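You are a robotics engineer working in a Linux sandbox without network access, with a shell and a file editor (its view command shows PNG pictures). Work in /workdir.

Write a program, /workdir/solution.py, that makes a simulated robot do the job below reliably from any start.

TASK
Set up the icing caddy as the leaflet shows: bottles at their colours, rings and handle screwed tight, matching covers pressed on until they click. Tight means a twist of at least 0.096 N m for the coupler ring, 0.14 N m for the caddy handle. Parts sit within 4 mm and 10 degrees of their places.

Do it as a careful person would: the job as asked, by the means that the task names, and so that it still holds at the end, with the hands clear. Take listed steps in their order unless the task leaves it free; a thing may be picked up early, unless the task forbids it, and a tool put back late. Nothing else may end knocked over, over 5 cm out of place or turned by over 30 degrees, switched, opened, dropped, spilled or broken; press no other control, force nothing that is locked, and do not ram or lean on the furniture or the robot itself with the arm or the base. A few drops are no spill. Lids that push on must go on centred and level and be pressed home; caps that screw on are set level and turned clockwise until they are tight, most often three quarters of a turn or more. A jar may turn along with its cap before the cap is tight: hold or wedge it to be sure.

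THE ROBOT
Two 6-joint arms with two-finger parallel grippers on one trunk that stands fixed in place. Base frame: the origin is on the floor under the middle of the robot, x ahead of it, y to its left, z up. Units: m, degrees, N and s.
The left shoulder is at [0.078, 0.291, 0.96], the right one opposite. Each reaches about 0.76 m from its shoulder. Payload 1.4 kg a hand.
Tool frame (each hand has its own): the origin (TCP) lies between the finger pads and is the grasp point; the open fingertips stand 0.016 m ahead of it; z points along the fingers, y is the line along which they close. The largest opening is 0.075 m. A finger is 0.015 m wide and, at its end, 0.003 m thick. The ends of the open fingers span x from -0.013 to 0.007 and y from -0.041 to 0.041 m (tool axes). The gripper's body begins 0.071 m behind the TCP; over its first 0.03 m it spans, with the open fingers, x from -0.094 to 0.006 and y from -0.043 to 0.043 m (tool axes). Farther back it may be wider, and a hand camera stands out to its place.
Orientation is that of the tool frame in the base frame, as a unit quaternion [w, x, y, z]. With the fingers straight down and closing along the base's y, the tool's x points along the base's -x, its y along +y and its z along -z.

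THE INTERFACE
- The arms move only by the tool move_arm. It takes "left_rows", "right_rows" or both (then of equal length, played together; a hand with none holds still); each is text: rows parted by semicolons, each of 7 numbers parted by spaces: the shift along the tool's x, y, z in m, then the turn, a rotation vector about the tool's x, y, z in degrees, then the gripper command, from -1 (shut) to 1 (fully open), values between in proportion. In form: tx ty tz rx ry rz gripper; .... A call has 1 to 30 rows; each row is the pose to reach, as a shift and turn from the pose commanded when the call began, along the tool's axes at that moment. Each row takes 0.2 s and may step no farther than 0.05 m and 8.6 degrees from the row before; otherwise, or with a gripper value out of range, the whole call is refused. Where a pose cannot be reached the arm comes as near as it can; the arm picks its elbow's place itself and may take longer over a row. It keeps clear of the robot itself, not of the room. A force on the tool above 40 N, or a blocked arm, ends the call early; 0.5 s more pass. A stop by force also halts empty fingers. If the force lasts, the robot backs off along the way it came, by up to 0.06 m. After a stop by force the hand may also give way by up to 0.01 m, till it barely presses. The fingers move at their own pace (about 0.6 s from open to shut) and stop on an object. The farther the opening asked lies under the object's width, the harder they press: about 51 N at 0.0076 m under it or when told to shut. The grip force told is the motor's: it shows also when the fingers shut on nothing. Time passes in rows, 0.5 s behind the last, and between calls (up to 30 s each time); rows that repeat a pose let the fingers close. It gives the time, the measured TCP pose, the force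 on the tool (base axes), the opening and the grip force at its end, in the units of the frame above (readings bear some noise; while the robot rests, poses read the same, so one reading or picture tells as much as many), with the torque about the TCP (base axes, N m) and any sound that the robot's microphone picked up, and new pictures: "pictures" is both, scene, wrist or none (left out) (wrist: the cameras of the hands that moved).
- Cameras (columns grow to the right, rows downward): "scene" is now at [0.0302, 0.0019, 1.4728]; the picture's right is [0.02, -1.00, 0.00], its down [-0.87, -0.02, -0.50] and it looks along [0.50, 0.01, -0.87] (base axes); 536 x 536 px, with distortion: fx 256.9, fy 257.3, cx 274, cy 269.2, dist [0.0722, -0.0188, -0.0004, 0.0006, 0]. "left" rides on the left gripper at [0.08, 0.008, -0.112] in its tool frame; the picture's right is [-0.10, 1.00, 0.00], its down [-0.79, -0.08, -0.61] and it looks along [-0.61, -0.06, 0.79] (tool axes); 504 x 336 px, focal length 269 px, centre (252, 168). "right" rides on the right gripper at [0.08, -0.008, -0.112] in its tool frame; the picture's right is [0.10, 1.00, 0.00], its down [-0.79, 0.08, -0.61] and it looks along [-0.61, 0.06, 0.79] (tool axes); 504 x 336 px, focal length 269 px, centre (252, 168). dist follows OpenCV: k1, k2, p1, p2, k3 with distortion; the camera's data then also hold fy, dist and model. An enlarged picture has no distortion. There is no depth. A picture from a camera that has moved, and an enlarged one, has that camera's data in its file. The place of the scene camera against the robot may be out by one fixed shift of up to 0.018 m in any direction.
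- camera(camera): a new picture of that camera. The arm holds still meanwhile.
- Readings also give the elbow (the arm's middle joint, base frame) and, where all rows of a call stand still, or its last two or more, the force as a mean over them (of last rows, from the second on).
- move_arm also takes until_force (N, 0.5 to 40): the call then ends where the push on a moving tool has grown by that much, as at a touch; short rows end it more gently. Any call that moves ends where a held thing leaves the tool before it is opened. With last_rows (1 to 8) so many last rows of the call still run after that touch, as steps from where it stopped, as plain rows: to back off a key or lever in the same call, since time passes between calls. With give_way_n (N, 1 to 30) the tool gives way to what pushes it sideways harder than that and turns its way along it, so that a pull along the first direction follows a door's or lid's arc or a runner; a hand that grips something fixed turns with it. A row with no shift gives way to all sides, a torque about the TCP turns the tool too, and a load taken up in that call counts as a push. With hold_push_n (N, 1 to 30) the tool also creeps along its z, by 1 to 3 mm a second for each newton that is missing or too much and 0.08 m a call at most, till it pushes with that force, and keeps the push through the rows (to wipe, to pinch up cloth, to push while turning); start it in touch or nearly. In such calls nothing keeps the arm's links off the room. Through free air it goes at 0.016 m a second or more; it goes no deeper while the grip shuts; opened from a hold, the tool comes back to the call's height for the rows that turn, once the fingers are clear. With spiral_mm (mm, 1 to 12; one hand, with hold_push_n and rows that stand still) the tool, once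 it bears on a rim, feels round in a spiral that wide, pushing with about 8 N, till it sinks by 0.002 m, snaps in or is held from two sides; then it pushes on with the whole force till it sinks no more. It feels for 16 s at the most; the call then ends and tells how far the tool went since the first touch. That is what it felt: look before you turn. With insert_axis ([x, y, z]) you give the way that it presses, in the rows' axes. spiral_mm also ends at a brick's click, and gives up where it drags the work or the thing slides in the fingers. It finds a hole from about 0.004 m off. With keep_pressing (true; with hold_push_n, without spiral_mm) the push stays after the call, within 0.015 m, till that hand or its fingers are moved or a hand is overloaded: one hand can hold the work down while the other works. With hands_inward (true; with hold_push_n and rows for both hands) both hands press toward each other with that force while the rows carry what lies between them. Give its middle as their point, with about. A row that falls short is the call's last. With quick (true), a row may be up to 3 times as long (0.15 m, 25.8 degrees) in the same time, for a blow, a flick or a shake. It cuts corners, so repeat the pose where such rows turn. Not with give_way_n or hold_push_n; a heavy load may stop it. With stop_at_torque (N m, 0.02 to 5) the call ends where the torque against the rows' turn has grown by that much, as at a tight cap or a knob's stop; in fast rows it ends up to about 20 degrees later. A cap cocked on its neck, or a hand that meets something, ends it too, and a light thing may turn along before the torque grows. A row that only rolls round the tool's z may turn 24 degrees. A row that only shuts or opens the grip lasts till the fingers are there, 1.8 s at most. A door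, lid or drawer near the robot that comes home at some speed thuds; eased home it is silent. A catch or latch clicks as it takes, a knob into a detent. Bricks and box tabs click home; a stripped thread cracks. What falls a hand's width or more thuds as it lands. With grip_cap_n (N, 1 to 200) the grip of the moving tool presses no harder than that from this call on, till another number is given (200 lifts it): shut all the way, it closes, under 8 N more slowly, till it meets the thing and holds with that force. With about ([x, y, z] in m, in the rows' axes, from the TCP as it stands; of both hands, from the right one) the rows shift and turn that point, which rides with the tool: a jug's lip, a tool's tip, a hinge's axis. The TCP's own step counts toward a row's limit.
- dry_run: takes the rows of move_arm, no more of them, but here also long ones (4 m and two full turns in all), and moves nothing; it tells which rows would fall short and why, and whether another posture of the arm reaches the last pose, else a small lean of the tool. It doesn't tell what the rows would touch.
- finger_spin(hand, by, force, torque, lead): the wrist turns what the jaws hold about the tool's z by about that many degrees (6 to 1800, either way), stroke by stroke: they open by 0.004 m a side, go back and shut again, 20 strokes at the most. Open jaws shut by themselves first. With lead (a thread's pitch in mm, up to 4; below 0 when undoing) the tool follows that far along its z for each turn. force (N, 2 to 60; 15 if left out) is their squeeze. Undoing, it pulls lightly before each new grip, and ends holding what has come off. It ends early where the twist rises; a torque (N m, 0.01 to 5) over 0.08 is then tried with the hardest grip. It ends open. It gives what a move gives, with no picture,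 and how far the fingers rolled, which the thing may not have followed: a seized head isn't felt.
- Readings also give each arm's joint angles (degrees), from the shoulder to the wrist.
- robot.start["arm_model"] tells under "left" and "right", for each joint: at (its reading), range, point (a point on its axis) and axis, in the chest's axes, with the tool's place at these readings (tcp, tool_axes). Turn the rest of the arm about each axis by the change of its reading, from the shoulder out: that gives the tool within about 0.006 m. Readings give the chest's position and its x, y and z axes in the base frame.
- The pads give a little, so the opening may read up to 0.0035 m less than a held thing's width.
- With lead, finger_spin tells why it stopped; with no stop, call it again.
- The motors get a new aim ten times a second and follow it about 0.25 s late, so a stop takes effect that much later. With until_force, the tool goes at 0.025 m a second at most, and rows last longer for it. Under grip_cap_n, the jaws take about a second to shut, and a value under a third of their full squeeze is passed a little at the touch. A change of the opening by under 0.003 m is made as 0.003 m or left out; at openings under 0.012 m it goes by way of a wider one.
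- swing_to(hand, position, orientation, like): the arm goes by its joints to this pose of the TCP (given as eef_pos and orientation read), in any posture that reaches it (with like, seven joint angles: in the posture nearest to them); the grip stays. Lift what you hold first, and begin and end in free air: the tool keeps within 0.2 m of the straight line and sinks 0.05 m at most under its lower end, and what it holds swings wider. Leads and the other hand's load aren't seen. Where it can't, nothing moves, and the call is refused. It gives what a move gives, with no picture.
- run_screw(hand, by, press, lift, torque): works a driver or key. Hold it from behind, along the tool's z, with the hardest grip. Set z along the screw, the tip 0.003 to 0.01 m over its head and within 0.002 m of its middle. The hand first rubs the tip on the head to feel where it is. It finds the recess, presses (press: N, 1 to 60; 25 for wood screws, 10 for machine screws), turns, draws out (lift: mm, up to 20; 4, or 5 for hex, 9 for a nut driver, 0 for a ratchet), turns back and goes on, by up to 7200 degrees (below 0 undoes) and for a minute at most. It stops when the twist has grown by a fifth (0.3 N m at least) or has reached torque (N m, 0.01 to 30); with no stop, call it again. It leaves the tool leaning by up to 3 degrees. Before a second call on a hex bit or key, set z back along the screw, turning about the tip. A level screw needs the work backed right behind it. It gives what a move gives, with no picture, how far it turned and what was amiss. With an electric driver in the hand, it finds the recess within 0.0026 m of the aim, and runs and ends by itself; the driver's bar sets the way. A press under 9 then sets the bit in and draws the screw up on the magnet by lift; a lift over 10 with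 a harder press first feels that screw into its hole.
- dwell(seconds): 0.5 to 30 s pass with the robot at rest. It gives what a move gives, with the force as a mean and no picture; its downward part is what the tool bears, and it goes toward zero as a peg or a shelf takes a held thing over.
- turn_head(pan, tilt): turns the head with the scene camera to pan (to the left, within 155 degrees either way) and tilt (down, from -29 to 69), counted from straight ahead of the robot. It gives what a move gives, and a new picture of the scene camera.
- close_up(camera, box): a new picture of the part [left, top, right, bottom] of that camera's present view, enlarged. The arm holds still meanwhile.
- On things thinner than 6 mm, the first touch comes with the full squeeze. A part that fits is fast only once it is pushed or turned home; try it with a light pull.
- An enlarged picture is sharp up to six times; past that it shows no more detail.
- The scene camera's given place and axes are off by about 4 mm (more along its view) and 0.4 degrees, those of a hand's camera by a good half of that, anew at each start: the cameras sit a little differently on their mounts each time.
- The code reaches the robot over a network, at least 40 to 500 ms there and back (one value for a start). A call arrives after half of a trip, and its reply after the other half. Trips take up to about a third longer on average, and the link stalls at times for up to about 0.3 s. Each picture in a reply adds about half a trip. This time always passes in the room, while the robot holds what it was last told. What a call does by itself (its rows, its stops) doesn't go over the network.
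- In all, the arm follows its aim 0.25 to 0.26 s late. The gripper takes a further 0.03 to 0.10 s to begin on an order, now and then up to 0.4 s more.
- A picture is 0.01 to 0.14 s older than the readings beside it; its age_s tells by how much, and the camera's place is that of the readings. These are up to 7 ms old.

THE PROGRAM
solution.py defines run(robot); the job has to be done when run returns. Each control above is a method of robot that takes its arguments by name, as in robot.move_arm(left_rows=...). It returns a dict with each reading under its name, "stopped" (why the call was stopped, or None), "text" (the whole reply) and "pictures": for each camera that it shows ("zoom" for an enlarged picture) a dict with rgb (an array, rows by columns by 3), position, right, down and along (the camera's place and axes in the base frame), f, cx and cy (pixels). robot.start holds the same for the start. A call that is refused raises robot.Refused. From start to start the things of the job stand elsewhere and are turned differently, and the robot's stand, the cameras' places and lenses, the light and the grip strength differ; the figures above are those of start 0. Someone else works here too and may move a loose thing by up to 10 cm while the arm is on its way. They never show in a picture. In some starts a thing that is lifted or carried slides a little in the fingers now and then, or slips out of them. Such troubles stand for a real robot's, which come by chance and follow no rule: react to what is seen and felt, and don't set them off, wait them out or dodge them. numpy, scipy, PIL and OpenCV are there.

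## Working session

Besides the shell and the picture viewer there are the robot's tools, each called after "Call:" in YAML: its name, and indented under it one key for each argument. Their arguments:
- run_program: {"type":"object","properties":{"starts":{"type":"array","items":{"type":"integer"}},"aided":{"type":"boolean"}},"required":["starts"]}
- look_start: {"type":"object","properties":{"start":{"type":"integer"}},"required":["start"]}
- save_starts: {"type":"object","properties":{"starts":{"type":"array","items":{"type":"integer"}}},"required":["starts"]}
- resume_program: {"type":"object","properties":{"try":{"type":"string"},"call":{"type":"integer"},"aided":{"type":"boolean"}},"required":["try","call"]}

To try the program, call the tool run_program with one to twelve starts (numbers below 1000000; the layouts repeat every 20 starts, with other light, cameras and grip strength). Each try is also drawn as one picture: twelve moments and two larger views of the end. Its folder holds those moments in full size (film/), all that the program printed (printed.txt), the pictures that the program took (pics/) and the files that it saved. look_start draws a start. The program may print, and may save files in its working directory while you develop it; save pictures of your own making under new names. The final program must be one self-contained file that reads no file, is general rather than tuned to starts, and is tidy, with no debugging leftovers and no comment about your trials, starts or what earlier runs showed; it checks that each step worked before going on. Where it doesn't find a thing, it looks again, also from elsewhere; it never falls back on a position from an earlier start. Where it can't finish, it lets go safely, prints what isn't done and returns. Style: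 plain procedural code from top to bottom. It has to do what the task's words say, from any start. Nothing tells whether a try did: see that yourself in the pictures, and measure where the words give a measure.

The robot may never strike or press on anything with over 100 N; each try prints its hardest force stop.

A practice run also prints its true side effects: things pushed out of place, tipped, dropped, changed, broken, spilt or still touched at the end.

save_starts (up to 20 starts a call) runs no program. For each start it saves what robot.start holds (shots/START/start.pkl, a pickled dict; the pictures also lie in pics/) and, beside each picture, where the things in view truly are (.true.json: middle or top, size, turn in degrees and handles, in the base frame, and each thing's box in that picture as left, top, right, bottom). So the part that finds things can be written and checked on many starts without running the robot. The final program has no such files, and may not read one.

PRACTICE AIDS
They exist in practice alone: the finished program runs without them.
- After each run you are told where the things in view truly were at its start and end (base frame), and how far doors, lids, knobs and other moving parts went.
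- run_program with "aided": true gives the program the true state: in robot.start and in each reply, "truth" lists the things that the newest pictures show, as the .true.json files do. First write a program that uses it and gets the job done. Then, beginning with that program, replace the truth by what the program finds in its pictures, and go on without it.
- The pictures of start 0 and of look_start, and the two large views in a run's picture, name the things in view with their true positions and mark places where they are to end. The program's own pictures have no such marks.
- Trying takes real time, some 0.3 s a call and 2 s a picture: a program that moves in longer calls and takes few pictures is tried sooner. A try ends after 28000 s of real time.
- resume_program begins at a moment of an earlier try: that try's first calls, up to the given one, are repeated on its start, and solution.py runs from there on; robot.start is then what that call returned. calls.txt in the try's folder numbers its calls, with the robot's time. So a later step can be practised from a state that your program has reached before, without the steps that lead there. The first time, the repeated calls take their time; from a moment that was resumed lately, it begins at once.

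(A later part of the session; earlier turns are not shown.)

```bash
cd /workdir && cat my/src/a_head.py my/src/b_shapes.py my/src/d_vision.py
```

```text
"""Sets up the icing caddy: brush, bottles, tips, rings, covers and handle, in the leaflet's order.

All poses are 4 x 4 matrices in metres. The world frame is the base frame as the head camera sees it.
A part's frame lies in the middle of its foot with z along its axis; the caddy's lies in the middle of its top.
"""
from types import SimpleNamespace as Record

import cv2
import numpy as np
from scipy.spatial import ConvexHull
from scipy.spatial.transform import Rotation

MM = 0.001
DEG = np.pi / 180
UP = np.array([0.0, 0.0, 1.0])
SIDES = {"left": 1, "right": -1}

state = Record()


class Trouble(Exception):
    """A step did not work; the caller looks again and tries anew."""


# ---------------------------------------------------------------- poses

def pose(position=(0, 0, 0), axes=np.eye(3)):
    position, axes = np.asarray(position, float), np.asarray(axes, float)
    out = np.zeros(np.broadcast_shapes(position.shape[:-1], axes.shape[:-2]) + (4, 4))
    out[..., :3, :3], out[..., :3, 3], out[..., 3, 3] = axes, position, 1
    return out


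def turn(vector):
    vector = np.array(vector, float)
    return Rotation.from_rotvec(vector.reshape(-1, 3)).as_matrix().reshape(vector.shape + (3,))


def turn_vector(axes):
    return Rotation.from_matrix(axes).as_rotvec()


def inverse(frame):
    return np.linalg.inv(frame)


def apply(frame, points):
    return np.asarray(points) @ np.swapaxes(frame[..., :3, :3], -1, -2) + (
        frame[:3, 3] if frame.ndim == 2 else frame[..., None, :3, 3])


def shifted(frame, shift):
    return pose(shift) @ frame


def turned(frame, vector, pivot):
    axes = turn(vector)
    return pose(pivot - axes @ pivot, axes) @ frame


def unit(vector):
    return vector / (np.linalg.norm(vector, axis=-1, keepdims=True) + 1e-12)


def norm(vector):
    return np.linalg.norm(vector, axis=-1)


def between(a, b):
    """The shortest turn that lays direction a on direction b."""
    axis = np.cross(a, b)
    return unit(axis) * np.arctan2(norm(axis), a @ b)


def tilt_of(frame):
    return np.arccos(np.clip(frame[2, 2], -1, 1))


# ---------------------------------------------------------------- shapes

def sections(rows, count, stretch):
    """Cross-sections (height, half width[, corner radius]) in mm, as rings of points."""
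    angle = (np.arange(count) + 0.5) * 2 * np.pi / count
    cos, sin = np.cos(angle), np.sin(angle)
    rings = []
    for row in rows:
        height, half, corner = row[0], row[1], row[-1]
        rings.append(np.column_stack([np.sign(cos) * (half - corner) + corner * cos,
                                      np.sign(sin) * (half - corner + stretch) + corner * sin,
                                      np.full(count, height)]))
    return np.array(rings) * MM


def strokes(start, end, first, second, sharp, spacing):
    """Samples of straight edges: point, direction, the normals of the two faces, sharpness."""
    length = norm(end - start)
    count = np.maximum(np.round(length / spacing), 1).astype(int)
    edge = np.repeat(np.arange(len(start)), count)
    share = (np.arange(len(edge)) - (np.cumsum(count) - count)[edge] + 0.5) / count[edge]
    table = np.column_stack([start, unit(end - start), first, second, sharp])[edge]
    table[:, :3] += (end - start)[edge] * share[:, None]
    return table[length[edge] > 0.2 * MM]


def loft_edges(rows, stretch, spacing):
    rings = sections(rows, 12 if rows[0][-1] < 1 < rows[0][1] else 40 if rows[0][1] > 6 else 20, stretch)
    following = np.roll(rings, -1, axis=1)
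    faces = unit(np.cross(following[1:] - rings[:-1], rings[1:] - following[:-1]))
    caps = np.concatenate([np.broadcast_to(-UP, faces[:1].shape), faces, np.broadcast_to(UP, faces[:1].shape)])
    tables = []
    for edge in ((rings, following, caps[:-1], caps[1:]),
                 (rings[:-1], rings[1:], np.roll(faces, 1, axis=1), faces)):
        start, end, first, second = (part.reshape(-1, 3) for part in edge)
        tables.append(strokes(start, end, first, second, (first * second).sum(1) < 0.6, spacing))
    return np.vstack(tables)


def mark(height, facing, half, corner=None, centre=(0, 0), stretch=0, spacing=2 * MM):
    """An outline on a level face: the rim of a hole or of a label."""
    count = 4 if corner == 0 else max(16, 4 * int(half * 0.8))
    ring = sections([(height, half, half if corner is None else corner)], count, stretch)[0]
    ring += np.array([*centre, 0]) * MM
    normal = np.tile(UP * facing, (count, 1))
    return strokes(ring, np.roll(ring, -1, axis=0), normal, normal, np.ones(count), spacing)


def hull_planes(points):
    planes = ConvexHull(points).equations
    return planes[np.unique(planes.round(4), axis=0, return_index=True)[1]]


def solid(lofts, marks=(), stretch=0, spacing=2 * MM):
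    """A shape made of convex lofts: edges for the cameras, planes and skin points for clearance."""
    edges = np.vstack([loft_edges(rows, stretch, spacing) for rows in lofts] + list(marks))
    hulls = [hull_planes(sections(rows, 12, stretch).reshape(-1, 3)) for rows in lofts]
    skin = edges[np.unique(np.round(edges[:, :3] / (9 * MM)), axis=0, return_index=True)[1], :3]
    low, high = edges[:, 2].min(), edges[:, 2].max()
    middle = np.array([0, 0, (low + high) / 2])
    return Record(edges=edges, hulls=hulls, skin=skin, height=high, middle=middle,
                  size=norm(edges[:, :3] - middle).max(), corners=edges[ConvexHull(edges[:, :3]).vertices, :3])


def box(half_x, half_y, low, high, marks=(), spacing=4 * MM):
    return solid([[(low, half_x, 0.1), (high, half_x, 0.1)]], marks, half_y - half_x, spacing)


# ---------------------------------------------------------------- pictures and edge fitting

def project(picture, points):
    local = (points - picture.pose[:3, 3]) @ picture.pose[:3, :3]
    return local[..., :2] / np.maximum(local[..., 2:], 1e-3) * picture.f + picture.centre


def inside(picture, pixels, border=3):
    height, width = picture.lab.shape[:2]
    return (pixels > border).all(-1) & (pixels < [width - border, height - border]).all(-1)


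def sample(image, pixels):
    grid = pixels.reshape(-1, pixels.shape[-2], 2).astype(np.float32) - 0.5
    values = cv2.remap(image, grid, None, cv2.INTER_LINEAR, borderMode=cv2.BORDER_REPLICATE)
    return values.reshape(pixels.shape[:-1] + image.shape[2:])


def make_picture(data, frame, blockers=()):
    rgb = cv2.GaussianBlur(data["rgb"].astype(np.float32) / 255, (0, 0), 0.7)
    return Record(rgb=rgb, lab=cv2.cvtColor(rgb, cv2.COLOR_RGB2Lab), pose=frame, f=data["f"],
                  centre=np.array([data["cx"], data["cy"]]), blockers=list(blockers))


def placed(hulls, frame):
    return [planes @ inverse(frame) for planes in hulls]


def hidden(hulls, eye, points, slack=0.4 * MM):
    """Which points lie behind or in one of the convex hulls, seen from the eye."""
    out = np.zeros(len(points), bool)
    for planes in hulls:
        far = points @ planes[:, :3].T + planes[:, 3] + slack
        near = planes[:, :3] @ eye + planes[:, 3] + slack
        share = near / (near - far + 1e-12)
        enter = np.where(near > 0, share, 0).max(1)
        leave = np.where(far > 0, share, 1).min(1)
        out |= (enter < leave) & ~((near > 0) & (far > 0)).any(1)
    return out


def outline(shape, frame, eye):
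    """The edge samples of a shape that face the eye, in the shape's frame."""
    eye = apply(inverse(frame), eye)
    edges = shape.edges
    first, second = (((eye - edges[:, :3]) * edges[:, k:k + 3]).sum(1) > 0 for k in (6, 9))
    edges = edges[(first != second) | (first & (edges[:, 12] > 0))]
    return edges[~hidden(shape.hulls, eye, edges[:, :3])]


def visible_edges(picture, shape, frame, others):
    """Points of the outline that the picture shows, with their pixels and the normals there."""
    eye = picture.pose[:3, 3]
    edges = outline(shape, frame, eye)
    points = apply(frame, edges[:, :3])
    pixels = project(picture, points)
    along = project(picture, points + edges[:, 3:6] @ frame[:3, :3].T * MM) - pixels
    keep = inside(picture, pixels) & (norm(along) > 0.25 * picture.f * MM / norm(points - eye))
    keep[keep] = ~hidden(picture.blockers + list(others), eye, points[keep], -0.3 * MM)
    return edges[keep, :3], pixels[keep], unit(along[keep])[:, ::-1] * [1, -1]


def find_edges(picture, pixels, normals, reach):
    """Along each normal, the offset in pixels to the likeliest colour edge, and that edge's strength."""
    steps = np.arange(-np.ceil(reach) - 1, np.ceil(reach) + 1.1, 0.5)
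    lines = pixels[:, None] + steps[:, None] * normals[:, None]
    across = normals[:, None, ::-1] * [1, -1]
    profile = sum(sample(picture.lab, lines + k * across) for k in (-1.5, 0, 1.5)) / 3
    slope = norm(profile[:, 2:] - profile[:, :-2])
    before, here, after = slope[:, :-2], slope[:, 1:-1], slope[:, 2:]
    merit = ((here >= before) & (here > after)) * here / (here + 3) * np.exp(-0.5 * (steps[2:-2] / reach) ** 2)
    row, best = np.arange(len(pixels)), merit.argmax(1)
    before, here, after = before[row, best], here[row, best], after[row, best]
    offset = steps[2:-2][best] + 0.25 * (before - after) / np.minimum(before - 2 * here + after, -1e-6)
    return np.clip(offset, -reach - 1, reach + 1), np.where(merit[row, best] > 0, here, 0)


def edge_terms(picture, shape, frame, pivot, reach, others):
    """Normal equations for a shift of the shape and a turn about the pivot, and how well its edges lie."""
    local, pixels, normals = visible_edges(picture, shape, frame, others)
    if len(local) < 6:
        return np.zeros((6, 6)), np.zeros(6), np.zeros(0)
    points = apply(frame, local)
    depth = (points - picture.pose[:3, 3]) @ picture.pose[:3, 2]
    scale = picture.f / np.median(depth)
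    reach = max(reach * scale, 1.5)
    offset, strength = find_edges(picture, pixels, normals, reach)
    slant = -((pixels - picture.centre) * normals).sum(1)
    push = np.column_stack([normals * picture.f, slant]) / depth[:, None] @ picture.pose[:3, :3].T
    rows = np.column_stack([push, np.cross(points - pivot, push)])
    trust = np.clip((strength - 0.5) / 1.5, 0, 1)
    spread = max(reach / 3, 0.5)
    weight = trust / (1 + (offset / spread) ** 2) / (2 * spread) ** 2
    support = trust * np.exp(-0.5 * (offset / max(0.5 * MM * scale, 0.7)) ** 2)
    return rows.T @ (rows * weight[:, None]), rows.T @ (offset * weight), support


def doubt(shift, tilt, axes=np.eye(3)):
    """Covariance of a pose from standard deviations in mm and degrees along the given axes."""
    deviation = np.r_[np.broadcast_to(shift, 3) * MM, np.broadcast_to(tilt, 3) * DEG]
    basis = np.kron(np.eye(2), axes)
    return basis @ np.diag(deviation ** 2) @ basis.T


def fit(pictures, shape, frame, prior, reach=4 * MM, others=(), pivot=None, start=None):
    """Moves the shape from the expected frame, within the prior, till its edges lie on those in the pictures."""
    pivot = apply(frame, shape.middle) if pivot is None else pivot
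    anchor = apply(inverse(frame), pivot)
    stiffness = np.linalg.inv(prior)
    current = frame if start is None else start
    while True:
        centre = apply(current, anchor)
        change = np.r_[centre - pivot, turn_vector(current[:3, :3] @ frame[:3, :3].T)]
        terms = [edge_terms(picture, shape, current, centre, reach, others) for picture in pictures]
        information = sum(term[0] for term in terms)
        if reach < 0.45 * MM:
            break
        step = np.linalg.solve(information + stiffness, sum(term[1] for term in terms) - stiffness @ change)
        current = shifted(turned(current, step[3:], centre), step[:3])
        reach *= 0.75
    support = np.concatenate([term[2] for term in terms])
    return Record(pose=current, pivot=centre, information=information, count=len(support),
                  support=support.sum() / (len(support) + 3), doubt=np.linalg.inv(information + stiffness))
```

```bash
cd /workdir && cat my/lib0.py my/dev.py my/mont.py my/list.py
```

```text
import numpy as np, pickle, time
from scipy.spatial.transform import Rotation as Ro
LIM=np.array([[-148,173],[-88,118],[2,175],[-88,88],[2,178],[-118,118]],float)
def T(p,R):
    M=np.eye(4); M[:3,:3]=R; M[:3,3]=p; return M
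def rot(v): return Ro.from_rotvec(v).as_matrix()
def ik(side,M):
    p,R=M[:3,3],M[:3,:3]
    s=1 if side=='left' else -1
    w=p-0.1663*R[:,2]-0.044*R[:,0]-np.array([0.06,0.3*s,0.96])
    a=np.arctan2(w[1],w[0]); r=np.array([np.cos(a),np.sin(a),0]); t=np.array([-r[1],r[0],0]); 
    z=R[:,2]; lean=np.arcsin(np.clip(z@t,-1,1)); pitch=np.arctan2(z@r,-z[2])
    d=np.array([np.sin(pitch),-np.cos(pitch)])
    j4=np.array([w@r-0.02,w[2]])-0.074*d
    L=np.hypot(*j4); l1,l2=0.264,np.hypot(.245,.06)
    if L>l1+l2 or L<0.05: return None
    bend=np.arccos((L*L-l1*l1-l2*l2)/(2*l1*l2))
    q2=np.arctan2(j4[0],j4[1])-np.arctan2(l2*np.sin(bend),l1+l2*np.cos(bend))
    q3=bend+np.arctan2(.06,.245)
    q4=np.pi-pitch-q2-q3
    x0=-(np.cos(pitch)*r+np.sin(pitch)*np.array([0,0,1])); y0=np.cross(z,x0)
    roll=np.arctan2(R[:,0]@y0,R[:,0]@x0)
    q=np.degrees([-s*a,q2,q3,q4,np.pi/2+s*lean,-s*roll])
    if (q<LIM[:,0]).any() or (q>LIM[:,1]).any(): return None
    return q
def frames(side,q):
    s=1 if side=='left' else -1
    P=np.array([[0.06,0.3*s,0.92],[0.08,0.3*s,0.96],[0.08,0.3*s,1.224],[0.325,0.3*s,1.284],[0.325,0.3*s,1.21],[0.325,0.3*s,1.21]])
    A=np.array([[0,0,-s],[0,1,0],[0,1,0],[0,1,0],[s,0,0],[0,0,s]],float)
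    M=np.eye(4); pts=[];axs=[]
    for p,a,d in zip(P,A,np.radians(np.array(q)-[0,0,90,90,90,0])):
        pts.append(M[:3,:3]@p+M[:3,3]); axs.append(M[:3,:3]@a)
        R=rot(a*d); M=M@T(p-R@p,R)
    return M@T([0.281,0.3*s,1.0437],np.diag([-1.,1,-1])),np.array(pts),np.array(axs)
def fk(side,q): return frames(side,q)[0]
def tool(az,tilt):
    az,tilt=np.radians([az,tilt]); r=np.array([np.cos(az),np.sin(az),0]); u=np.array([0,0,1.])
    z=np.sin(tilt)*r-np.cos(tilt)*u; x=-np.cos(tilt)*r-np.sin(tilt)*u
    return np.column_stack([x,np.cross(z,x),z])
def readpose(r,side):
    q=r[side+'_orientation']; return T(r[side+'_eef_pos'],Ro.from_quat(list(q[1:])+[q[0]]).as_matrix())
def readq(r,side): return np.delete(np.array(r[side+'_joint angles'],float),2)
class G: pass
g=G()
def init(robot):
    g.robot=robot; g.r=robot.start; g.log=[]; g.scene=robot.start['pictures'].get('scene')
    g.cmd={s:readpose(g.r,s) for s in('left','right')}; g.grip={'left':1,'right':1}
def call(name,**k):
    r=getattr(g.robot,name)(**k)
    if 'left_eef_pos' in r: g.r=r
    g.log.append((name,k,r,{s:m.copy() for s,m in g.cmd.items()}))
    return r
def rows(side,poses,grip=None,**k):
    if grip is not None: g.grip[side]=grip
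    for i in range(0,len(poses),30):
        part=poses[i:i+30]; inv=np.linalg.inv(g.cmd[side]); out=[]
        for M in part:
            D=inv@M
            out.append(' '.join(f'{v:.5f}' for v in [*D[:3,3],*Ro.from_matrix(D[:3,:3]).as_rotvec(degrees=True),g.grip[side]]))
        g.cmd[side]=part[-1]
        r=call('move_arm',**{side+'_rows':';'.join(out)},**k)
        if r['stopped']: print('STOP',r['stopped']); break
    return r
def line(A,B,step=0.035,turn=6):
    v=Ro.from_matrix(A[:3,:3].T@B[:3,:3]).as_rotvec()
    n=int(max(np.linalg.norm(B[:3,3]-A[:3,3])/step,np.degrees(np.linalg.norm(v))/turn))+1
    return [T(A[:3,3]+(B[:3,3]-A[:3,3])*k/n,A[:3,:3]@rot(v*k/n)) for k in range(1,n+1)]
def go(side,M,step=0.035,turn=6,**k): return rows(side,line(g.cmd[side],M,step,turn),**k)
def px(c,p):
    d=np.array(p)-c['position']; z=d@c['along']
    return c['cx']+c['f']*(d@c['right'])/z, c['cy']+c['f']*(d@c['down'])/z
def save(): pickle.dump(g.log,open('log.pkl','wb'))
import sys,glob,pickle,json,time
sys.path.insert(0,'/workdir/my')
from mont import montage
def load(names=None):
    ns={}
    for f in sorted(glob.glob('/workdir/my/src/*.py')):
        if names is None or f.split('/')[-1][0] in names: exec(compile(open(f).read(),f,'exec'),ns)
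    return ns
import numpy as np, cv2
np.set_printoptions(precision=4,suppress=True,linewidth=180)
def camT(c):
    R=np.column_stack([c['right'],c['down'],c['along']]); u,_,v=np.linalg.svd(R); M=np.eye(4); M[:3,:3]=u@v; M[:3,3]=c['position']; return M
def canvas(pic,k=1,gamma=1): return cv2.resize((np.clip(pic.rgb,0,1)**gamma*255).astype(np.uint8)[...,::-1],None,fx=k,fy=k,interpolation=cv2.INTER_CUBIC)
def dots(im,uv,k=1,col=(255,0,255)):
    for u,v in uv*k:
        if 1<=u<im.shape[1]-1 and 1<=v<im.shape[0]-1: im[int(v-.5):int(v-.5)+2,int(u-.5):int(u-.5)+2]=col
    return im
def crop(im,uv,size):
    c=((uv.min(0)+uv.max(0))/2).astype(int); h=int(max(np.ptp(uv,axis=0).max()*.6,10))
    p=cv2.copyMakeBorder(im,h,h,h,h,cv2.BORDER_CONSTANT); return cv2.resize(p[c[1]:c[1]+2*h,c[0]:c[0]+2*h],(size,size),interpolation=cv2.INTER_AREA)
import sys, cv2, numpy as np
def montage(files, out, cols=2, scale=1.0, label=True):
    ims=[cv2.imread(f) if isinstance(f,str) else f for f in files]
    ims=[cv2.resize(i,None,fx=scale,fy=scale,interpolation=cv2.INTER_CUBIC if scale>1 else cv2.INTER_AREA) for i in ims]
    h=max(i.shape[0] for i in ims); w=max(i.shape[1] for i in ims)
    rows=(len(ims)+cols-1)//cols
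    M=np.zeros((rows*h,cols*w,3),np.uint8)
    for k,i in enumerate(ims):
        r,c=divmod(k,cols); M[r*h:r*h+i.shape[0],c*w:c*w+i.shape[1]]=i
        if label and isinstance(files[k],str):
            cv2.putText(M,'/'.join(files[k].split('/')[-3:]).replace('/pics','').replace('.png',''),(c*w+3,r*h+14),0,0.45,(0,255,255),1)
    cv2.imwrite(out,M)
if __name__=='__main__':
    montage(sys.argv[4:],sys.argv[1],int(sys.argv[2]),float(sys.argv[3]))
import json,glob
for s in range(20):
    seen={}
    for f in glob.glob(f'shots/{s}/pics/*.true.json'):
        for t in json.load(open(f))['things']:
            seen[(t['name'],tuple(t['centre']))]=t
    print('START',s, len(seen))
    line=[]
    for k in sorted(seen):
        t=seen[k]
        n=t['name'].replace(' icing bottle','B').replace(' tip cover','C').replace('coupler ','').replace('icing ','')
        c=t['centre']
        line.append(f"{n}({c[0]:.3f},{c[1]:.3f},{c[2]:.3f}|y{t['yaw']:.0f}"+(f" T{t['tilt']}" if t['tilt'] else '')+')')
        extra=set(t)-{'name','centre','size','yaw','tilt','foot_top_z','box'}
        if extra: print(t)
    print('  '+' '.join(line))
```

View /workdir/start0/pics/000_scene.png

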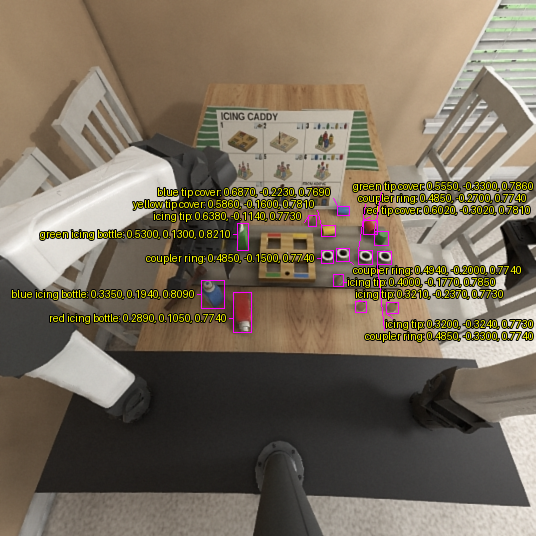

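```bash
cd /workdir && python3 my/list.py; cat my/v1.py my/t2.py; cat my/e1.py my/e2.py; cat my/t.py
```

```text
START 0 16
  blueB(0.335,0.194,0.809|y139) blueC(0.687,-0.223,0.769|y177 T89) ring(0.485,-0.330,0.774|y-90) ring(0.485,-0.270,0.774|y-90) ring(0.485,-0.150,0.774|y-90) ring(0.494,-0.200,0.774|y175) greenB(0.530,0.130,0.821|y-90) greenC(0.555,-0.330,0.786|y-90) tip(0.320,-0.324,0.773|y49) tip(0.321,-0.237,0.773|y104) tip(0.400,-0.177,0.785|y156) tip(0.638,-0.114,0.773|y88) redB(0.289,0.105,0.774|y-170 T90) redC(0.602,-0.302,0.781|y0 T89) yellowB(0.530,0.210,0.821|y-90) yellowC(0.586,-0.160,0.781|y103 T89)
START 1 16
  blueB(0.425,0.260,0.821|y-90) ring(0.485,-0.280,0.774|y-90) ring(0.485,-0.220,0.774|y-90) ring(0.485,-0.100,0.774|y-90) ring(0.501,-0.160,0.774|y54) greenB(0.530,0.180,0.821|y-90) greenC(0.555,-0.280,0.786|y-90) tip(0.360,-0.208,0.773|y-161) tip(0.360,-0.034,0.773|y-61) tip(0.437,-0.245,0.785|y68) tip(0.662,-0.021,0.764|y-93 T108) redB(0.425,0.180,0.821|y-90) redC(0.555,-0.220,0.786|y-90) tip brush(0.530,0.330,0.820|y-90) yellowB(0.685,0.203,0.802|y-10 T53) yellowC(0.619,-0.127,0.781|y0 T88)
START 2 16
  blueB(0.425,0.310,0.821|y-90) blueC(0.642,-0.142,0.769|y97 T90) ring(0.485,-0.230,0.774|y-90) ring(0.485,-0.170,0.774|y-90) ring(0.485,-0.110,0.774|y-90) ring(0.485,-0.050,0.774|y-90) greenB(0.530,0.230,0.821|y-90) greenC(0.657,-0.176,0.769|y75 T89) tip(0.320,-0.129,0.773|y-87) tip(0.343,0.246,0.764|y103 T108) tip(0.365,-0.159,0.773|y-152) tip(0.414,-0.091,0.785|y-90) redB(0.425,0.230,0.821|y-90) redC(0.555,-0.170,0.786|y-90) yellowB(0.530,0.310,0.821|y-90) yellowC(0.596,-0.048,0.781|y127 T89)
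START 3 16
  blueB(0.425,0.210,0.821|y-90) blueC(0.600,-0.191,0.781|y-78 T89) ring(0.460,-0.268,0.774|y-17) ring(0.485,-0.330,0.774|y-90) ring(0.485,-0.150,0.774|y-90) ring(0.501,-0.207,0.774|y-24) greenB(0.670,0.073,0.796|y77 T63) greenC(0.555,-0.330,0.786|y-90) tip(0.324,-0.196,0.773|y178) tip(0.343,-0.263,0.773|y157) tip(0.392,-0.282,0.785|y8) tip(0.415,-0.150,0.785|y-90) redB(0.425,0.130,0.821|y-90) redC(0.575,-0.272,0.781|y92 T89) yellowB(0.731,0.248,0.774|y153 T90) yellowC(0.663,-0.096,0.770|y-53 T90)
START 4 16
  blueB(0.425,0.210,0.821|y-90) blueC(0.577,-0.180,0.781|y132 T89) ring(0.485,-0.330,0.774|y-90) ring(0.485,-0.270,0.774|y-90) ring(0.485,-0.210,0.774|y-90) ring(0.485,-0.150,0.774|y-90) greenB(0.642,0.124,0.809|y95) greenC(0.555,-0.330,0.786|y-90) tip(0.327,-0.208,0.773|y-45) tip(0.336,-0.264,0.773|y-152) tip(0.385,-0.157,0.785|y-63) tip(0.429,-0.269,0.785|y157) redB(0.425,0.130,0.821|y-90) redC(0.590,-0.276,0.781|y112 T89) yellowB(0.530,0.210,0.821|y-90) yellowC(0.643,-0.133,0.769|y-155 T89)
START 5 16
  blueB(0.354,0.141,0.809|y86) ring(0.469,-0.264,0.774|y-25) ring(0.485,-0.380,0.774|y-90) ring(0.485,-0.320,0.774|y-90) ring(0.485,-0.200,0.774|y-90) greenB(0.530,0.080,0.821|y-90) greenC(0.555,-0.380,0.786|y-90) tip(0.341,-0.266,0.773|y103) tip(0.352,-0.187,0.773|y-44) tip(0.359,-0.351,0.773|y25) tip(0.567,-0.266,0.785|y-90) redB(0.425,0.080,0.821|y-90) redC(0.603,-0.351,0.781|y-67 T89) tip brush(0.530,0.230,0.820|y-90) yellowB(0.530,0.160,0.821|y-90) yellowC(0.599,-0.120,0.781|y5 T89)
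START 6 16
  blueB(0.288,0.215,0.774|y-180 T90) blueC(0.544,-0.290,0.781|y-61 T89) ring(0.485,-0.380,0.774|y-90) ring(0.485,-0.320,0.774|y-90) ring(0.485,-0.260,0.774|y-90) ring(0.485,-0.200,0.774|y-90) greenB(0.530,0.080,0.821|y-90) greenC(0.577,-0.346,0.781|y-41 T89) tip(0.331,-0.246,0.773|y-59) tip(0.340,0.053,0.764|y100 T108) tip(0.357,-0.292,0.773|y100) tip(0.394,-0.360,0.785|y-89) redB(0.425,0.080,0.821|y-90) redC(0.643,-0.326,0.769|y-175 T89) yellowB(0.530,0.160,0.821|y-90) yellowC(0.587,-0.196,0.781|y55 T89)
START 7 16
  blueB(0.345,0.218,0.809|y-175) ring(0.440,-0.219,0.774|y159) ring(0.485,-0.280,0.774|y-90) ring(0.485,-0.160,0.774|y-90) ring(0.485,-0.100,0.774|y-90) greenB(0.530,0.180,0.821|y-90) greenC(0.555,-0.280,0.786|y-90) tip(0.322,-0.203,0.773|y-29) tip(0.415,-0.280,0.785|y-90) tip(0.437,-0.131,0.785|y-6) tip(0.685,-0.211,0.764|y-67 T108) redB(0.353,0.148,0.809|y-90) redC(0.555,-0.220,0.786|y-90) tip brush(0.530,0.330,0.820|y-90) yellowB(0.530,0.260,0.821|y-90) yellowC(0.607,-0.125,0.781|y0 T89)
START 8 16
  blueB(0.425,0.210,0.821|y-90) ring(0.485,-0.330,0.774|y-90) ring(0.485,-0.270,0.774|y-90) ring(0.485,-0.210,0.774|y-90) ring(0.485,-0.150,0.774|y-90) greenB(0.693,0.113,0.798|y174 T60) greenC(0.649,-0.304,0.769|y-1 T89) tip(0.315,-0.265,0.773|y-27) tip(0.355,-0.081,0.773|y69) tip(0.414,-0.264,0.785|y105) tip(0.415,-0.330,0.785|y-90) redB(0.425,0.130,0.821|y-90) redC(0.604,-0.251,0.781|y0 T89) tip brush(0.530,0.280,0.820|y-90) yellowB(0.530,0.210,0.821|y-90) yellowC(0.555,-0.150,0.786|y-90)
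START 9 16
  blueB(0.355,0.184,0.809|y-8) blueC(0.567,-0.220,0.781|y108 T89) ring(0.485,-0.330,0.774|y-90) ring(0.485,-0.270,0.774|y-90) ring(0.485,-0.210,0.774|y-90) ring(0.485,-0.150,0.774|y-90) greenB(0.530,0.130,0.821|y-90) greenC(0.562,-0.306,0.781|y-94 T89) tip(0.359,-0.251,0.773|y-129) tip(0.386,-0.190,0.785|y120) tip(0.387,-0.146,0.785|y1) tip(0.590,-0.139,0.785|y5) redB(0.354,0.109,0.809|y-94) redC(0.680,-0.223,0.769|y-146 T89) yellowB(0.530,0.210,0.821|y-90) yellowC(0.644,-0.142,0.769|y18 T90)
START 10 16
  blueB(0.277,0.235,0.774|y-105 T90) blueC(0.681,-0.177,0.769|y180 T90) ring(0.485,-0.330,0.774|y-90) ring(0.485,-0.270,0.774|y-90) ring(0.485,-0.210,0.774|y-90) ring(0.485,-0.150,0.774|y-90) greenB(0.530,0.130,0.821|y-90) greenC(0.555,-0.330,0.786|y-90) tip(0.316,-0.341,0.773|y-12) tip(0.395,-0.141,0.785|y124) tip(0.401,-0.217,0.785|y135) tip(0.611,-0.287,0.785|y-29) redB(0.297,0.113,0.774|y88 T90) redC(0.543,-0.256,0.781|y-92 T89) yellowB(0.530,0.210,0.821|y-90) yellowC(0.619,-0.078,0.781|y0 T88)
START 11 16
  blueB(0.283,0.181,0.774|y177 T90) blueC(0.587,-0.265,0.781|y-10 T89) ring(0.485,-0.380,0.774|y-90) ring(0.485,-0.320,0.774|y-90) ring(0.485,-0.260,0.774|y-90) ring(0.485,-0.200,0.774|y-90) greenB(0.530,0.080,0.821|y-90) greenC(0.555,-0.380,0.786|y-90) tip(0.334,-0.284,0.764|y-112 T108) tip(0.346,-0.326,0.773|y-179) tip(0.359,-0.194,0.773|y134) tip(0.538,-0.313,0.785|y123) redB(0.352,0.090,0.809|y56) redC(0.652,-0.345,0.769|y103 T89) yellowB(0.530,0.160,0.821|y-90) yellowC(0.601,-0.116,0.781|y40 T89)
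START 12 16
  blueB(0.425,0.210,0.821|y-90) blueC(0.555,-0.210,0.786|y-90) ring(0.485,-0.330,0.774|y-90) ring(0.485,-0.270,0.774|y-90) ring(0.485,-0.210,0.774|y-90) ring(0.485,-0.150,0.774|y-90) greenB(0.530,0.130,0.821|y-90) greenC(0.555,-0.330,0.786|y-90) tip(0.319,-0.307,0.773|y-29) tip(0.323,-0.245,0.773|y-104) tip(0.415,-0.150,0.785|y-90) tip(0.611,-0.231,0.785|y83) redB(0.425,0.130,0.821|y-90) redC(0.534,-0.272,0.781|y100 T89) yellowB(0.677,0.173,0.782|y-162 T82) yellowC(0.711,-0.218,0.770|y-19 T90)
START 13 16
  blueB(0.330,0.209,0.809|y104) ring(0.485,-0.330,0.774|y-90) ring(0.485,-0.270,0.774|y-90) ring(0.485,-0.210,0.774|y-90) ring(0.485,-0.150,0.774|y-90) greenB(0.530,0.130,0.821|y-90) greenC(0.604,-0.292,0.781|y73 T89) tip(0.333,-0.180,0.764|y81 T108) tip(0.340,-0.243,0.773|y-142) tip(0.427,-0.204,0.785|y9) tip(0.605,-0.218,0.785|y-83) redB(0.425,0.130,0.821|y-90) redC(0.555,-0.270,0.786|y-90) tip brush(0.530,0.280,0.820|y-90) yellowB(0.530,0.210,0.821|y-90) yellowC(0.593,-0.121,0.781|y-168 T89)
START 14 16
  blueB(0.283,0.140,0.780|y90 T90) ring(0.485,-0.380,0.774|y-90) ring(0.485,-0.320,0.774|y-90) ring(0.485,-0.260,0.774|y-90) ring(0.485,-0.200,0.774|y-90) greenB(0.530,0.080,0.821|y-90) greenC(0.555,-0.380,0.786|y-90) tip(0.319,-0.308,0.773|y161) tip(0.398,-0.227,0.785|y-160) tip(0.570,-0.324,0.785|y-103) tip(0.618,-0.256,0.785|y-168) redB(0.293,0.047,0.774|y104 T90) redC(0.696,-0.260,0.769|y45 T89) tip brush(0.530,0.230,0.820|y-90) yellowB(0.530,0.160,0.821|y-90) yellowC(0.604,-0.145,0.781|y-55 T89)
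START 15 16
  blueB(0.425,0.210,0.821|y-90) ring(0.485,-0.330,0.774|y-90) ring(0.485,-0.270,0.774|y-90) ring(0.485,-0.210,0.774|y-90) ring(0.485,-0.150,0.774|y-90) greenB(0.530,0.130,0.821|y-90) greenC(0.558,-0.292,0.781|y166 T89) tip(0.355,-0.067,0.773|y-166) tip(0.382,-0.228,0.785|y-43) tip(0.607,-0.196,0.785|y121) tip(0.653,-0.065,0.773|y-50) redB(0.425,0.130,0.821|y-90) redC(0.780,-0.277,0.770|y167 T90) tip brush(0.530,0.280,0.820|y-90) yellowB(0.530,0.210,0.821|y-90) yellowC(0.555,-0.150,0.786|y-90)
START 16 16
  blueB(0.271,0.199,0.774|y-10 T90) blueC(0.555,-0.210,0.786|y-90) ring(0.470,-0.272,0.774|y76) ring(0.485,-0.330,0.774|y-90) ring(0.485,-0.210,0.774|y-90) ring(0.485,-0.150,0.774|y-90) greenB(0.530,0.130,0.821|y-90) greenC(0.608,-0.308,0.781|y0 T89) tip(0.320,-0.305,0.773|y101) tip(0.415,-0.330,0.785|y-90) tip(0.425,-0.176,0.785|y11) tip(0.611,-0.158,0.785|y-54) redB(0.292,0.124,0.774|y87 T90) redC(0.541,-0.258,0.781|y86 T89) yellowB(0.530,0.210,0.821|y-90) yellowC(0.594,-0.103,0.781|y-139 T89)
START 17 16
  blueB(0.425,0.310,0.821|y-90) blueC(0.543,-0.094,0.781|y119 T89) ring(0.485,-0.230,0.774|y-90) ring(0.485,-0.170,0.774|y-90) ring(0.485,-0.110,0.774|y-90) ring(0.485,-0.050,0.774|y-90) greenB(0.600,0.159,0.821|y0) greenC(0.555,-0.230,0.786|y-90) tip(0.333,-0.149,0.773|y98) tip(0.350,0.148,0.773|y-29) tip(0.556,-0.040,0.785|y-4) tip(0.618,-0.209,0.785|y-21) redB(0.425,0.230,0.821|y-90) redC(0.544,-0.178,0.781|y-84 T89) yellowB(0.645,0.293,0.809|y102) yellowC(0.699,-0.037,0.769|y-177 T90)
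START 18 16
  blueB(0.310,0.098,0.809|y-159) ring(0.456,-0.313,0.774|y-48) ring(0.485,-0.430,0.774|y-90) ring(0.485,-0.370,0.774|y-90) ring(0.485,-0.250,0.774|y-90) greenB(0.530,0.030,0.821|y-90) greenC(0.555,-0.430,0.786|y-90) tip(0.329,-0.293,0.773|y177) tip(0.415,-0.250,0.785|y-90) tip(0.641,-0.309,0.773|y30) tip(0.660,-0.236,0.764|y71 T108) redB(0.425,0.030,0.821|y-90) redC(0.552,-0.353,0.781|y-84 T89) tip brush(0.530,0.180,0.820|y-90) yellowB(0.530,0.110,0.821|y-90) yellowC(0.597,-0.181,0.781|y171 T89)
START 19 16
  blueB(0.425,0.210,0.821|y-90) blueC(0.555,-0.210,0.786|y-90) ring(0.485,-0.330,0.774|y-90) ring(0.485,-0.270,0.774|y-90) ring(0.485,-0.150,0.774|y-90) ring(0.505,-0.220,0.774|y93) greenB(0.648,0.122,0.809|y80) greenC(0.555,-0.330,0.786|y-90) tip(0.340,-0.154,0.764|y102 T108) tip(0.342,-0.266,0.773|y-134) tip(0.415,-0.270,0.785|y-90) tip(0.645,-0.077,0.773|y92) redB(0.425,0.130,0.821|y-90) redC(0.647,-0.247,0.769|y118 T89) yellowB(0.530,0.210,0.821|y-90) yellowC(0.654,-0.188,0.769|y-109 T89)
from v0 import *
from scipy.optimize import least_squares
from scipy.ndimage import map_coordinates, gaussian_filter1d
def lab(c):
    if 'lab' not in c:
        L=cv2.cvtColor(cv2.GaussianBlur(c['rgb'],(0,0),0.7).astype(np.float32)/255,cv2.COLOR_RGB2Lab)
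        c['lab']=L
    return c['lab']
def sample(img,uv):
    uv=uv.astype(np.float32)
    return cv2.remap(img,uv[...,0]-OFF,uv[...,1]-OFF,cv2.INTER_LINEAR,borderMode=cv2.BORDER_REPLICATE)
OFF=0.5
def search(c,uv,n,reach,w=(1,1,1),near=1.0):
    t=np.stack([-n[:,1],n[:,0]],1); s=np.arange(-reach-1,reach+1.01,0.5)
    prof=sum(sample(lab(c),uv[:,None]+s[None,:,None]*n[:,None]+k*t[:,None]) for k in(-1.5,0,1.5))/3
    gr=np.linalg.norm((prof[:,2:]-prof[:,:-2])*w,axis=2); s=s[1:-1]
    pk=(gr[:,1:-1]>=gr[:,:-2])&(gr[:,1:-1]>gr[:,2:])
    sc=np.where(pk,np.minimum(gr[:,1:-1],15)*np.exp(-0.5*(s[1:-1]/(near*reach))**2),0)
    j=sc.argmax(1)+1; i=np.arange(len(j)); a,b,d=gr[i,j-1],gr[i,j],gr[i,j+1]
    off=s[j]+0.25*(a-d)/np.minimum(a-2*b+d,-1e-6)
    H,W=c['rgb'].shape[:2]
    ok=(sc.max(1)>1.2)&(uv[:,0]>3)&(uv[:,0]<W-3)&(uv[:,1]>3)&(uv[:,1]<H-3)
    return off,ok
def seg(a,b,n):
    a,b=np.array(a,float),np.array(b,float); k=(np.arange(n)+0.5)/n
    k=0.06+0.88*k
    return a+(b-a)*k[:,None], np.tile((b-a)/np.linalg.norm(b-a),(n,1))
def rectangle(cx,cy,hx,hy,z,nx,ny):
    c=[(cx-hx,cy-hy,z),(cx+hx,cy-hy,z),(cx+hx,cy+hy,z),(cx-hx,cy+hy,z)]
    return [seg(c[k],c[(k+1)%4],(nx,ny)[k%2]) for k in range(4)]
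def circle(c,r,n):
    a=np.arange(n)*2*np.pi/n
    return np.array(c)+r*np.stack([np.cos(a),np.sin(a),0*a],1), np.stack([-np.sin(a),np.cos(a),0*a],1)
GEO=dict(half=.085,pitch=.042,mouth=.0233,lx=.075,lhx=.0065,lhy=.022)
def caddy(G):
    E=rectangle(0,0,G['half'],G['half'],0,24,24); kind=[0]*4
    for sx in(-1,1):
        for sy in(-1,1):
            E+=rectangle(sx*G['lx'],sy*G['pitch'],G['lhx'],G['lhy'],0,4,12); kind+=[1]*4
            E+=rectangle(sx*G['pitch'],sy*G['pitch'],G['mouth'],G['mouth'],0,8,8); kind+=[2]*4
    return np.vstack([e[0] for e in E]),np.vstack([e[1] for e in E]),np.concatenate([[k]*len(e[0]) for k,e in zip(kind,E)])
def delta(x): return T(x[:3],rot(x[3:6]))
def measure(c,M,P,D,reach,**k):
    uv=proj(c,M,P); t=proj(c,M,P+1e-4*D)-uv; t/=np.linalg.norm(t,axis=1)[:,None]+1e-12
    n=np.stack([t[:,1],-t[:,0]],1); off,ok=search(c,uv,n,reach,**k)
    return uv+off[:,None]*n,n,ok
def fitcam(cs,M,P,D,reaches=(8,5,3,2),**k):
    for reach in reaches:
        ms=[measure(c,M,P,D,reach,**k) for c in cs]
        def res(x):
            N=delta(x)@M
            return np.concatenate([((proj(c,N,P[ok])-uv[ok])*n[ok]).sum(1) for c,(uv,n,ok) in zip(cs,ms)])
        s=least_squares(res,np.zeros(6),loss='cauchy',f_scale=reach/6,x_scale=[.001]*3+[.005]*3)
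        M=delta(s.x)@M
    return M,s.fun,ms
def labels(c):
    hsv=cv2.cvtColor(c['rgb'],cv2.COLOR_RGB2HSV).astype(int); h,s,v=hsv[...,0],hsv[...,1],hsv[...,2]
    return {'r':((h<7)|(h>172))&(s>90)&(v>50),'g':(h>45)&(h<85)&(s>60)&(v>40),'b':(h>98)&(h<120)&(s>80)&(v>50),'y':(h>23)&(h<35)&(s>90)&(v>80)}
def coarse(c,M,G=GEO):
    """turn of the camera that lays labels on their colours"""
    ms=labels(c); best=[]
    pts={k:np.array([[sx*G['lx']+a*G['lhx']*.7,sy*G['pitch']+b*G['lhy']*.8,0] for a in(-1,0,1) for b in(-1,-.5,0,.5,1)]) for k,(sx,sy) in dict(r=(1,1),y=(1,-1),g=(-1,1),b=(-1,-1)).items()}
    sm={k:cv2.GaussianBlur(m.astype(np.float32),(0,0),2)-0.7*cv2.GaussianBlur(m.astype(np.float32),(0,0),14) for k,m in ms.items()}
    a=np.radians(np.arange(-7,7.1,0.35)); V=np.stack(np.meshgrid(a,a,np.radians([-6,-4,-2,0,2,4,6])),-1).reshape(-1,3)
    Rs=Ro.from_rotvec(V).as_matrix(); tot=0
    for k in pts:
        d=np.einsum('pi,nij->npj',(pts[k]-M[:3,3])@M[:3,:3],Rs)
        uv=(d[...,:2]/d[...,2:]*c['f']+[c['cx'],c['cy']]).astype(np.float32)
        tot=tot+cv2.remap(sm[k],uv[...,0],uv[...,1],cv2.INTER_LINEAR).mean(1)
    return M@T([0,0,0],Rs[tot.argmax()])
def draw(c,M,P,col=(255,0,255),im=None,k=1):
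    im=cv2.resize(c['rgb'],None,fx=k,fy=k,interpolation=cv2.INTER_CUBIC) if im is None else im
    for u,v in proj(c,M,P)*k:
        if 0<=u<im.shape[1] and 0<=v<im.shape[0]: im[int(v),int(u)]=col; im[int(v),max(int(u)-1,0)]=col
    return im
from v1 import *
out=pickle.load(open('my/cal2.pkl','rb'))
def torque(side,q):
    M,pts,axs=frames(side,q); tau=np.zeros(6)
    coms=[(pts[1]+pts[2])/2,(pts[2]+pts[3])/2,(pts[3]+pts[4])/2,pts[4]+0.03*M[:3,2],pts[4]+0.09*M[:3,2]]; ms=[1.47,0.98,0.47,0.4,0.7]
    for k,(c,m) in enumerate(zip(coms,ms)):
        for j in range(k+2): tau[j]+=axs[j]@np.cross(c-pts[j],[0,0,-9.81*m])
    return tau
def logd(A,B):
    E=A@np.linalg.inv(B); return np.r_[E[:3,3],Ro.from_matrix(E[:3,:3]).as_rotvec()]
U=np.array([1e-3,1e-3,1e-3,.01745,.01745,.01745])
for st,cy in((1,.03),(8,-.02)):
 for side in ('left','right'):
  data=[d for d in out[st] if d['good']>280 and d['side']==side]
  for d in data:
      d['tau']=torque(d['side'],d['obsz'][2]); d['qc']=ik(d['side'],d['cmd'])
      d['W']=np.linalg.inv(np.linalg.cholesky(np.linalg.inv(d['obsz'][1]/1.0**2)+np.diag([1e-4]*3+[2e-4]*3)**2))
  for mode in ('off+sag+base+lash',):
    def model(p,d):
        q=d['obsz'][2]
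        dq=p[:6].copy()
        if 'sag' in mode: dq+=p[6:12]*d['tau']
        if 'lash' in mode: dq+=p[24:30]*np.tanh((d['qc']-q)/.05)
        B=delta(p[18:24]*U)
        C=T(np.array([.485,cy,.798]),np.eye(3))
        return np.linalg.inv(C)@B@fk(d['side'],q+dq)@d['H']@delta(p[12:18]*U)
    pr=np.r_[[3]*6,[1]*6,[2]*3,[.3]*3,[30]*3,[.01]*3,[.3]*6]
    def res(x): return np.r_[np.concatenate([d['W']@logd(model(x,d),d['obsz'][0]) for d in data]),x/pr]
    x=np.zeros(30)
    for it in range(8):
        r=res(x)
        if it<3: J=np.stack([(res(x+e*1e-4)-r)/1e-4 for e in np.eye(30)],1)
        w=1/np.sqrt(1+(r/2)**2) if it>1 else np.ones(len(r))
        x-=np.linalg.lstsq(J*w[:,None],r*w,rcond=None)[0]
    print(st,side,mode,'cost',round((res(x)**2).sum()),'n',len(r)-30)
    E=np.array([logd(model(x,d),d['obsz'][0]) for d in data])/U; p=x.round(2)
    print('  rms',E.std(0).round(2),'off',p[:6],'sag',p[7:12],'H',p[12:18],'B',p[18:21],'lash',p[24:])
    if side=='right' and st==1:
        for d,e in zip(data,E): print(d['obsz'][2].round(0),(d['qc']-d['obsz'][2]).round(2),d['tau'][3:5].round(2),e.round(2),round(d['obsz'][3],2))
def zoom(cam,c,p,half):
    u,v=px(c,p); H,W=c['rgb'].shape[:2]
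    hv=half*H/W
    u=min(max(u,half),W-half); v=min(max(v,hv),H-hv)
    return call('close_up',camera=cam,box=[int(u-half),int(v-hv),int(u+half),int(v+hv)])
def run(robot):
    init(robot)
    try:
        rings=[t['centre'][1] for t in robot.start['truth'] if t['name']=='coupler ring']
        C=np.array([0.475,min(rings)+0.31,0.79])
        zoom('scene',g.scene,C,45)
        zoom('scene',g.scene,C,130)
        rng=np.random.default_rng(0)
        for side in('left','right'):
            s=1 if side=='left' else -1
            home=g.cmd[side].copy()
            up=T(home[:3,3]+[0,0,0.03],tool(0,15))
            go(side,up)
            n=0
            while n<22:
                az=-s*rng.uniform(-25,90); el=rng.uniform(28,75); dist=rng.uniform(0.2,0.36)
                d=tool(az,90-el)[:,2]
                cam=C-d*dist
                R=tool(az,90-el-rng.uniform(18,30))
                R=rot(d*rng.uniform(-0.5,0.5))@R
                M=T(cam-R@[0.08,0.008*s,-0.112],R)
                q=ik(side,M)
                if q is None or q[2]<35 or M[2,3]<0.95 or cam[2]<0.96 or M[1,3]*s<-0.05: continue
                if any(ik(side,m) is None for m in line(g.cmd[side],M)): continue
                n+=1
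                r=go(side,M,pictures='wrist')
                zoom(side,r['pictures'][side],C,120)
                if n%6==0: zoom('scene',g.scene,M[:3,3]-0.05*M[:3,2],70)
            go(side,up); go(side,home)
    finally: save()
def zoom(cam,c,p,half):
    u,v=px(c,p); H,W=c['rgb'].shape[:2]
    hv=half*H/W
    u=min(max(u,half),W-half); v=min(max(v,hv),H-hv)
    return call('close_up',camera=cam,box=[int(u-half),int(v-hv),int(u+half),int(v+hv)])
def goq(side,M,**k):
    a,b=ik(side,g.cmd[side]),ik(side,M); n=int(abs(b-a).max()/3.5)+1
    return rows(side,[fk(side,a+(b-a)*i/n) for i in range(1,n+1)],**k)
def best(side,p,axis,sign):
    d=np.array(p)-g.scene['position']; d/=np.linalg.norm(d); o=[]
    a=np.cross(d,[1,0,0]); a/=np.linalg.norm(a); b=np.cross(d,a)
    for t in np.radians(np.arange(0,360,5)):
        z=np.cos(t)*a+np.sin(t)*b
        R=np.column_stack([sign*d,np.cross(z,sign*d),z]) if axis==0 else np.column_stack([np.cross(sign*d,z),sign*d,z])
        q=ik(side,T(p,R))
        if q is not None: o.append((min((q-LIM[:,0]).min(),(LIM[:,1]-q).min()),T(p,R)))
    return max(o,key=lambda e:e[0]) if o else (None,None)
def run(robot):
    init(robot)
    try:
        side='left'; home=g.cmd[side].copy()
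        goq(side,T(home[:3,3]+[0.03,0,0.07],tool(0,25)))
        for axis,sign in((1,1),(1,-1),(0,1),(0,-1)):
            m,M=best(side,[0.36,-0.02,1.16],axis,sign); print(axis,sign,m)
            if M is None: continue
            for grip in (1,-1):
                goq(side,M,grip=grip); r=rows(side,[M]*4); print(r['left_gripper_width'])
                zoom('scene',g.scene,M[:3,3]-0.09*M[:3,2],100); zoom('scene',g.scene,M[:3,3]-0.02*M[:3,2],45)
        for grip in (1,0.5,0,-0.5,-1):
            r=rows(side,[g.cmd[side]]*5,grip=grip,pictures='wrist'); print(grip,r['left_gripper_width'])
            call('close_up',camera='left',box=[152,90,352,223])
        goq(side,T(home[:3,3]+[0.03,0,0.07],tool(0,25)),grip=1)
        for side,p,az in(('left',[.425,.26,.86],0),('left',[.425,.33,.85],-30),('left',[.53,.33,.84],0),('right',[.36,-.208,.773],0),('right',[.485,-.28,.774],-10),('right',[.555,-.28,.786],-20),('right',[.662,-.021,.764],20),('right',[.619,-.127,.781],40)):
            for el in (18,40):
                dist=0.3 if el<20 else 0.24
                d=tool(az,90-el)[:,2]; cam=np.array(p)-d*dist; R=tool(az,90-el-22); M=T(cam-R@[0.08,0,-0.112],R)
                print(side,p,el,ik(side,M),M[:3,3])
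                if ik(side,M) is None or (side=='left' and M[2,3]<0.9 and M[0,3]>0.37): continue
                goq(side,M); r=rows(side,[M]*2,pictures='wrist')
                zoom(side,r['pictures'][side],p,130 if side=='left' else 60)
    finally: save()
from dev import *
globals().update(load('abd'))
import lib0
L=pickle.load(open('runs/006_start1/log.pkl','rb'))
U=np.array([1e-3,1e-3,1e-3,.01745,.01745,.01745])
CAL={'left':([-.05,-.04,.09,-3.85+.2,.09,-1.4],[-0.76,-0.76,-0.33,-0.42,0.15,0.19],[-.0084,-.0007,-.0018]),'right':([-.2,.6,.42,-1.84-.1,1.02,1.31],[0.25,-3.31,1.87,-0.31,-0.15,-0.11],[.0023,.0003,.0067])}
pics={'left':[],'right':[]}
for i,(n,k,r,cmd) in enumerate(L):
    if n=='close_up' and k['camera']!='scene':
        side=k['camera']; p=L[i-1][2]; H=inverse(lib0.readpose(p,side))@camT(p['pictures'][side]); o,h,b=CAL[side]; h=np.array(h)*U
        pics[side].append(make_picture(r['pictures']['zoom'],shifted(lib0.fk(side,lib0.readq(p,side)+o)@H@pose(h[:3],turn(h[3:])),b)))
pl,pr=pics['left'][5:],pics['right']
defs=dict(
 tip=(dict(fr=13.5,fh=1.2,r=11.7,h=13,rt=4,hole=3.2),lambda d:solid([[(0,d['fr']),(d['fh'],d['fr'])],[(0,d['r']),(d['h'],d['r']),(38,d['rt'])]],[mark(38,1,d['hole'])]),[(pr[0],[.36,-.208,.754]),(pr[1],[.36,-.208,.754])],['fr']),
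 ring=(dict(r=17.6,h=16,rt=16.7,hole=12,top=17),lambda d:solid([[(0,d['r']),(d['h'],d['r']),(d['top'],d['rt'])]],[mark(d['top'],1,d['hole']),mark(d['top'],1,d['rt'])]),[(pr[2],[.485,-.28,.766]),(pr[3],[.485,-.28,.766])],['top']),
 cover=(dict(r=15.5,h=37,rt=13),lambda d:solid([[(0,d['r']),(d['h'],d['r']),(40,d['rt'])]],[mark(40,1,d['rt'])]),[(pr[4],[.555,-.28,.766]),(pr[5],[.555,-.28,.766])],[]),
 bottle=(dict(w=20.5,c=4.5,h1=76,h2=85,w2=15,c2=10,nr=14,nh=99,zr=9.5,zh=107.5,zt=7,disc=4.7,top=110.7),lambda d:solid([[(0,d['w'],d['c']),(d['h1'],d['w'],d['c']),(d['h2'],d['w2'],d['c2'])],[(d['h2'],d['nr']),(d['nh'],d['nr'])],[(d['nh'],d['zr']),(d['zh'],d['zr']),(d['top'],d['zt'])]],[mark(d['top'],1,d['disc'])]),[(p,o) for p in pl[:4] for o in ([.425,.26,.766],[.425,.18,.766])],['top']),
 handle=(dict(r=7.5,h1=134,h2=142,R=15.3,h3=157,top=162,rt=11),lambda d:solid([[(0,d['r']),(d['h1'],d['r'])],[(d['h1'],d['r']),(d['h2'],d['R']),(d['h3'],d['R']),(d['top']-1.5,d['R']-1.5),(d['top'],d['rt'])]]),[(p,[.425,.33,.766]) for p in pl[:5]],[]),
)
ims=[]
for name,(d,make,views,fixed) in defs.items():
    F=[pose(o) for p,o in views]; sh=make(d)
    for j,(p,o) in enumerate(views):
        c=[fit([p],sh,F[j],doubt(4,.3),4*MM,start=shifted(F[j],p.pose[:3,:2]@np.array([a,b])*MM)) for a in(-8,-4,0,4,8) for b in(-8,-4,0,4,8)]
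        F[j]=max(c,key=lambda f:f.support*f.count).pose
    def total(d):
        sh=make(d); fs=[fit([p],sh,pose(o),doubt(4,.3),.8*MM,start=f) for (p,o),f in zip(views,F)]
        t=0
        for (p,o),f in zip(views,fs):
            l,px,n=visible_edges(p,sh,f.pose,[])
            if len(l)>30:
                off,s=find_edges(p,px,n,3); t+=np.mean(np.exp(-.5*(off/.8)**2)*np.clip(s/3,0,1))
        return t,[f.pose for f in fs]
    best,F=total(d)
    for step in(.8,.4,.4,.2,.2,.1):
        for k in d:
            if k in fixed: continue
            for s in(step,-step):
                e=dict(d); e[k]+=s*(2 if k[0]=='h' and k!='hole' else 1); t,G=total(e)
                if t>best: best,F,d=t,G,e; break
    print(name,round(best/len(views),2),{k:round(v,1) for k,v in d.items()},[((f[:3,3]-o)*1000).round(1).tolist() for f,(p,o) in zip(F,views)])
    for (p,o),f in list(zip(views,F))[:4:1 if len(views)<3 else 2]:
        l,px,n=visible_edges(p,make(d),f,[]); ims.append(crop(dots(canvas(p,3,.7),px,3),px*3,330))
montage(ims,'my/a.png',5,1)
```

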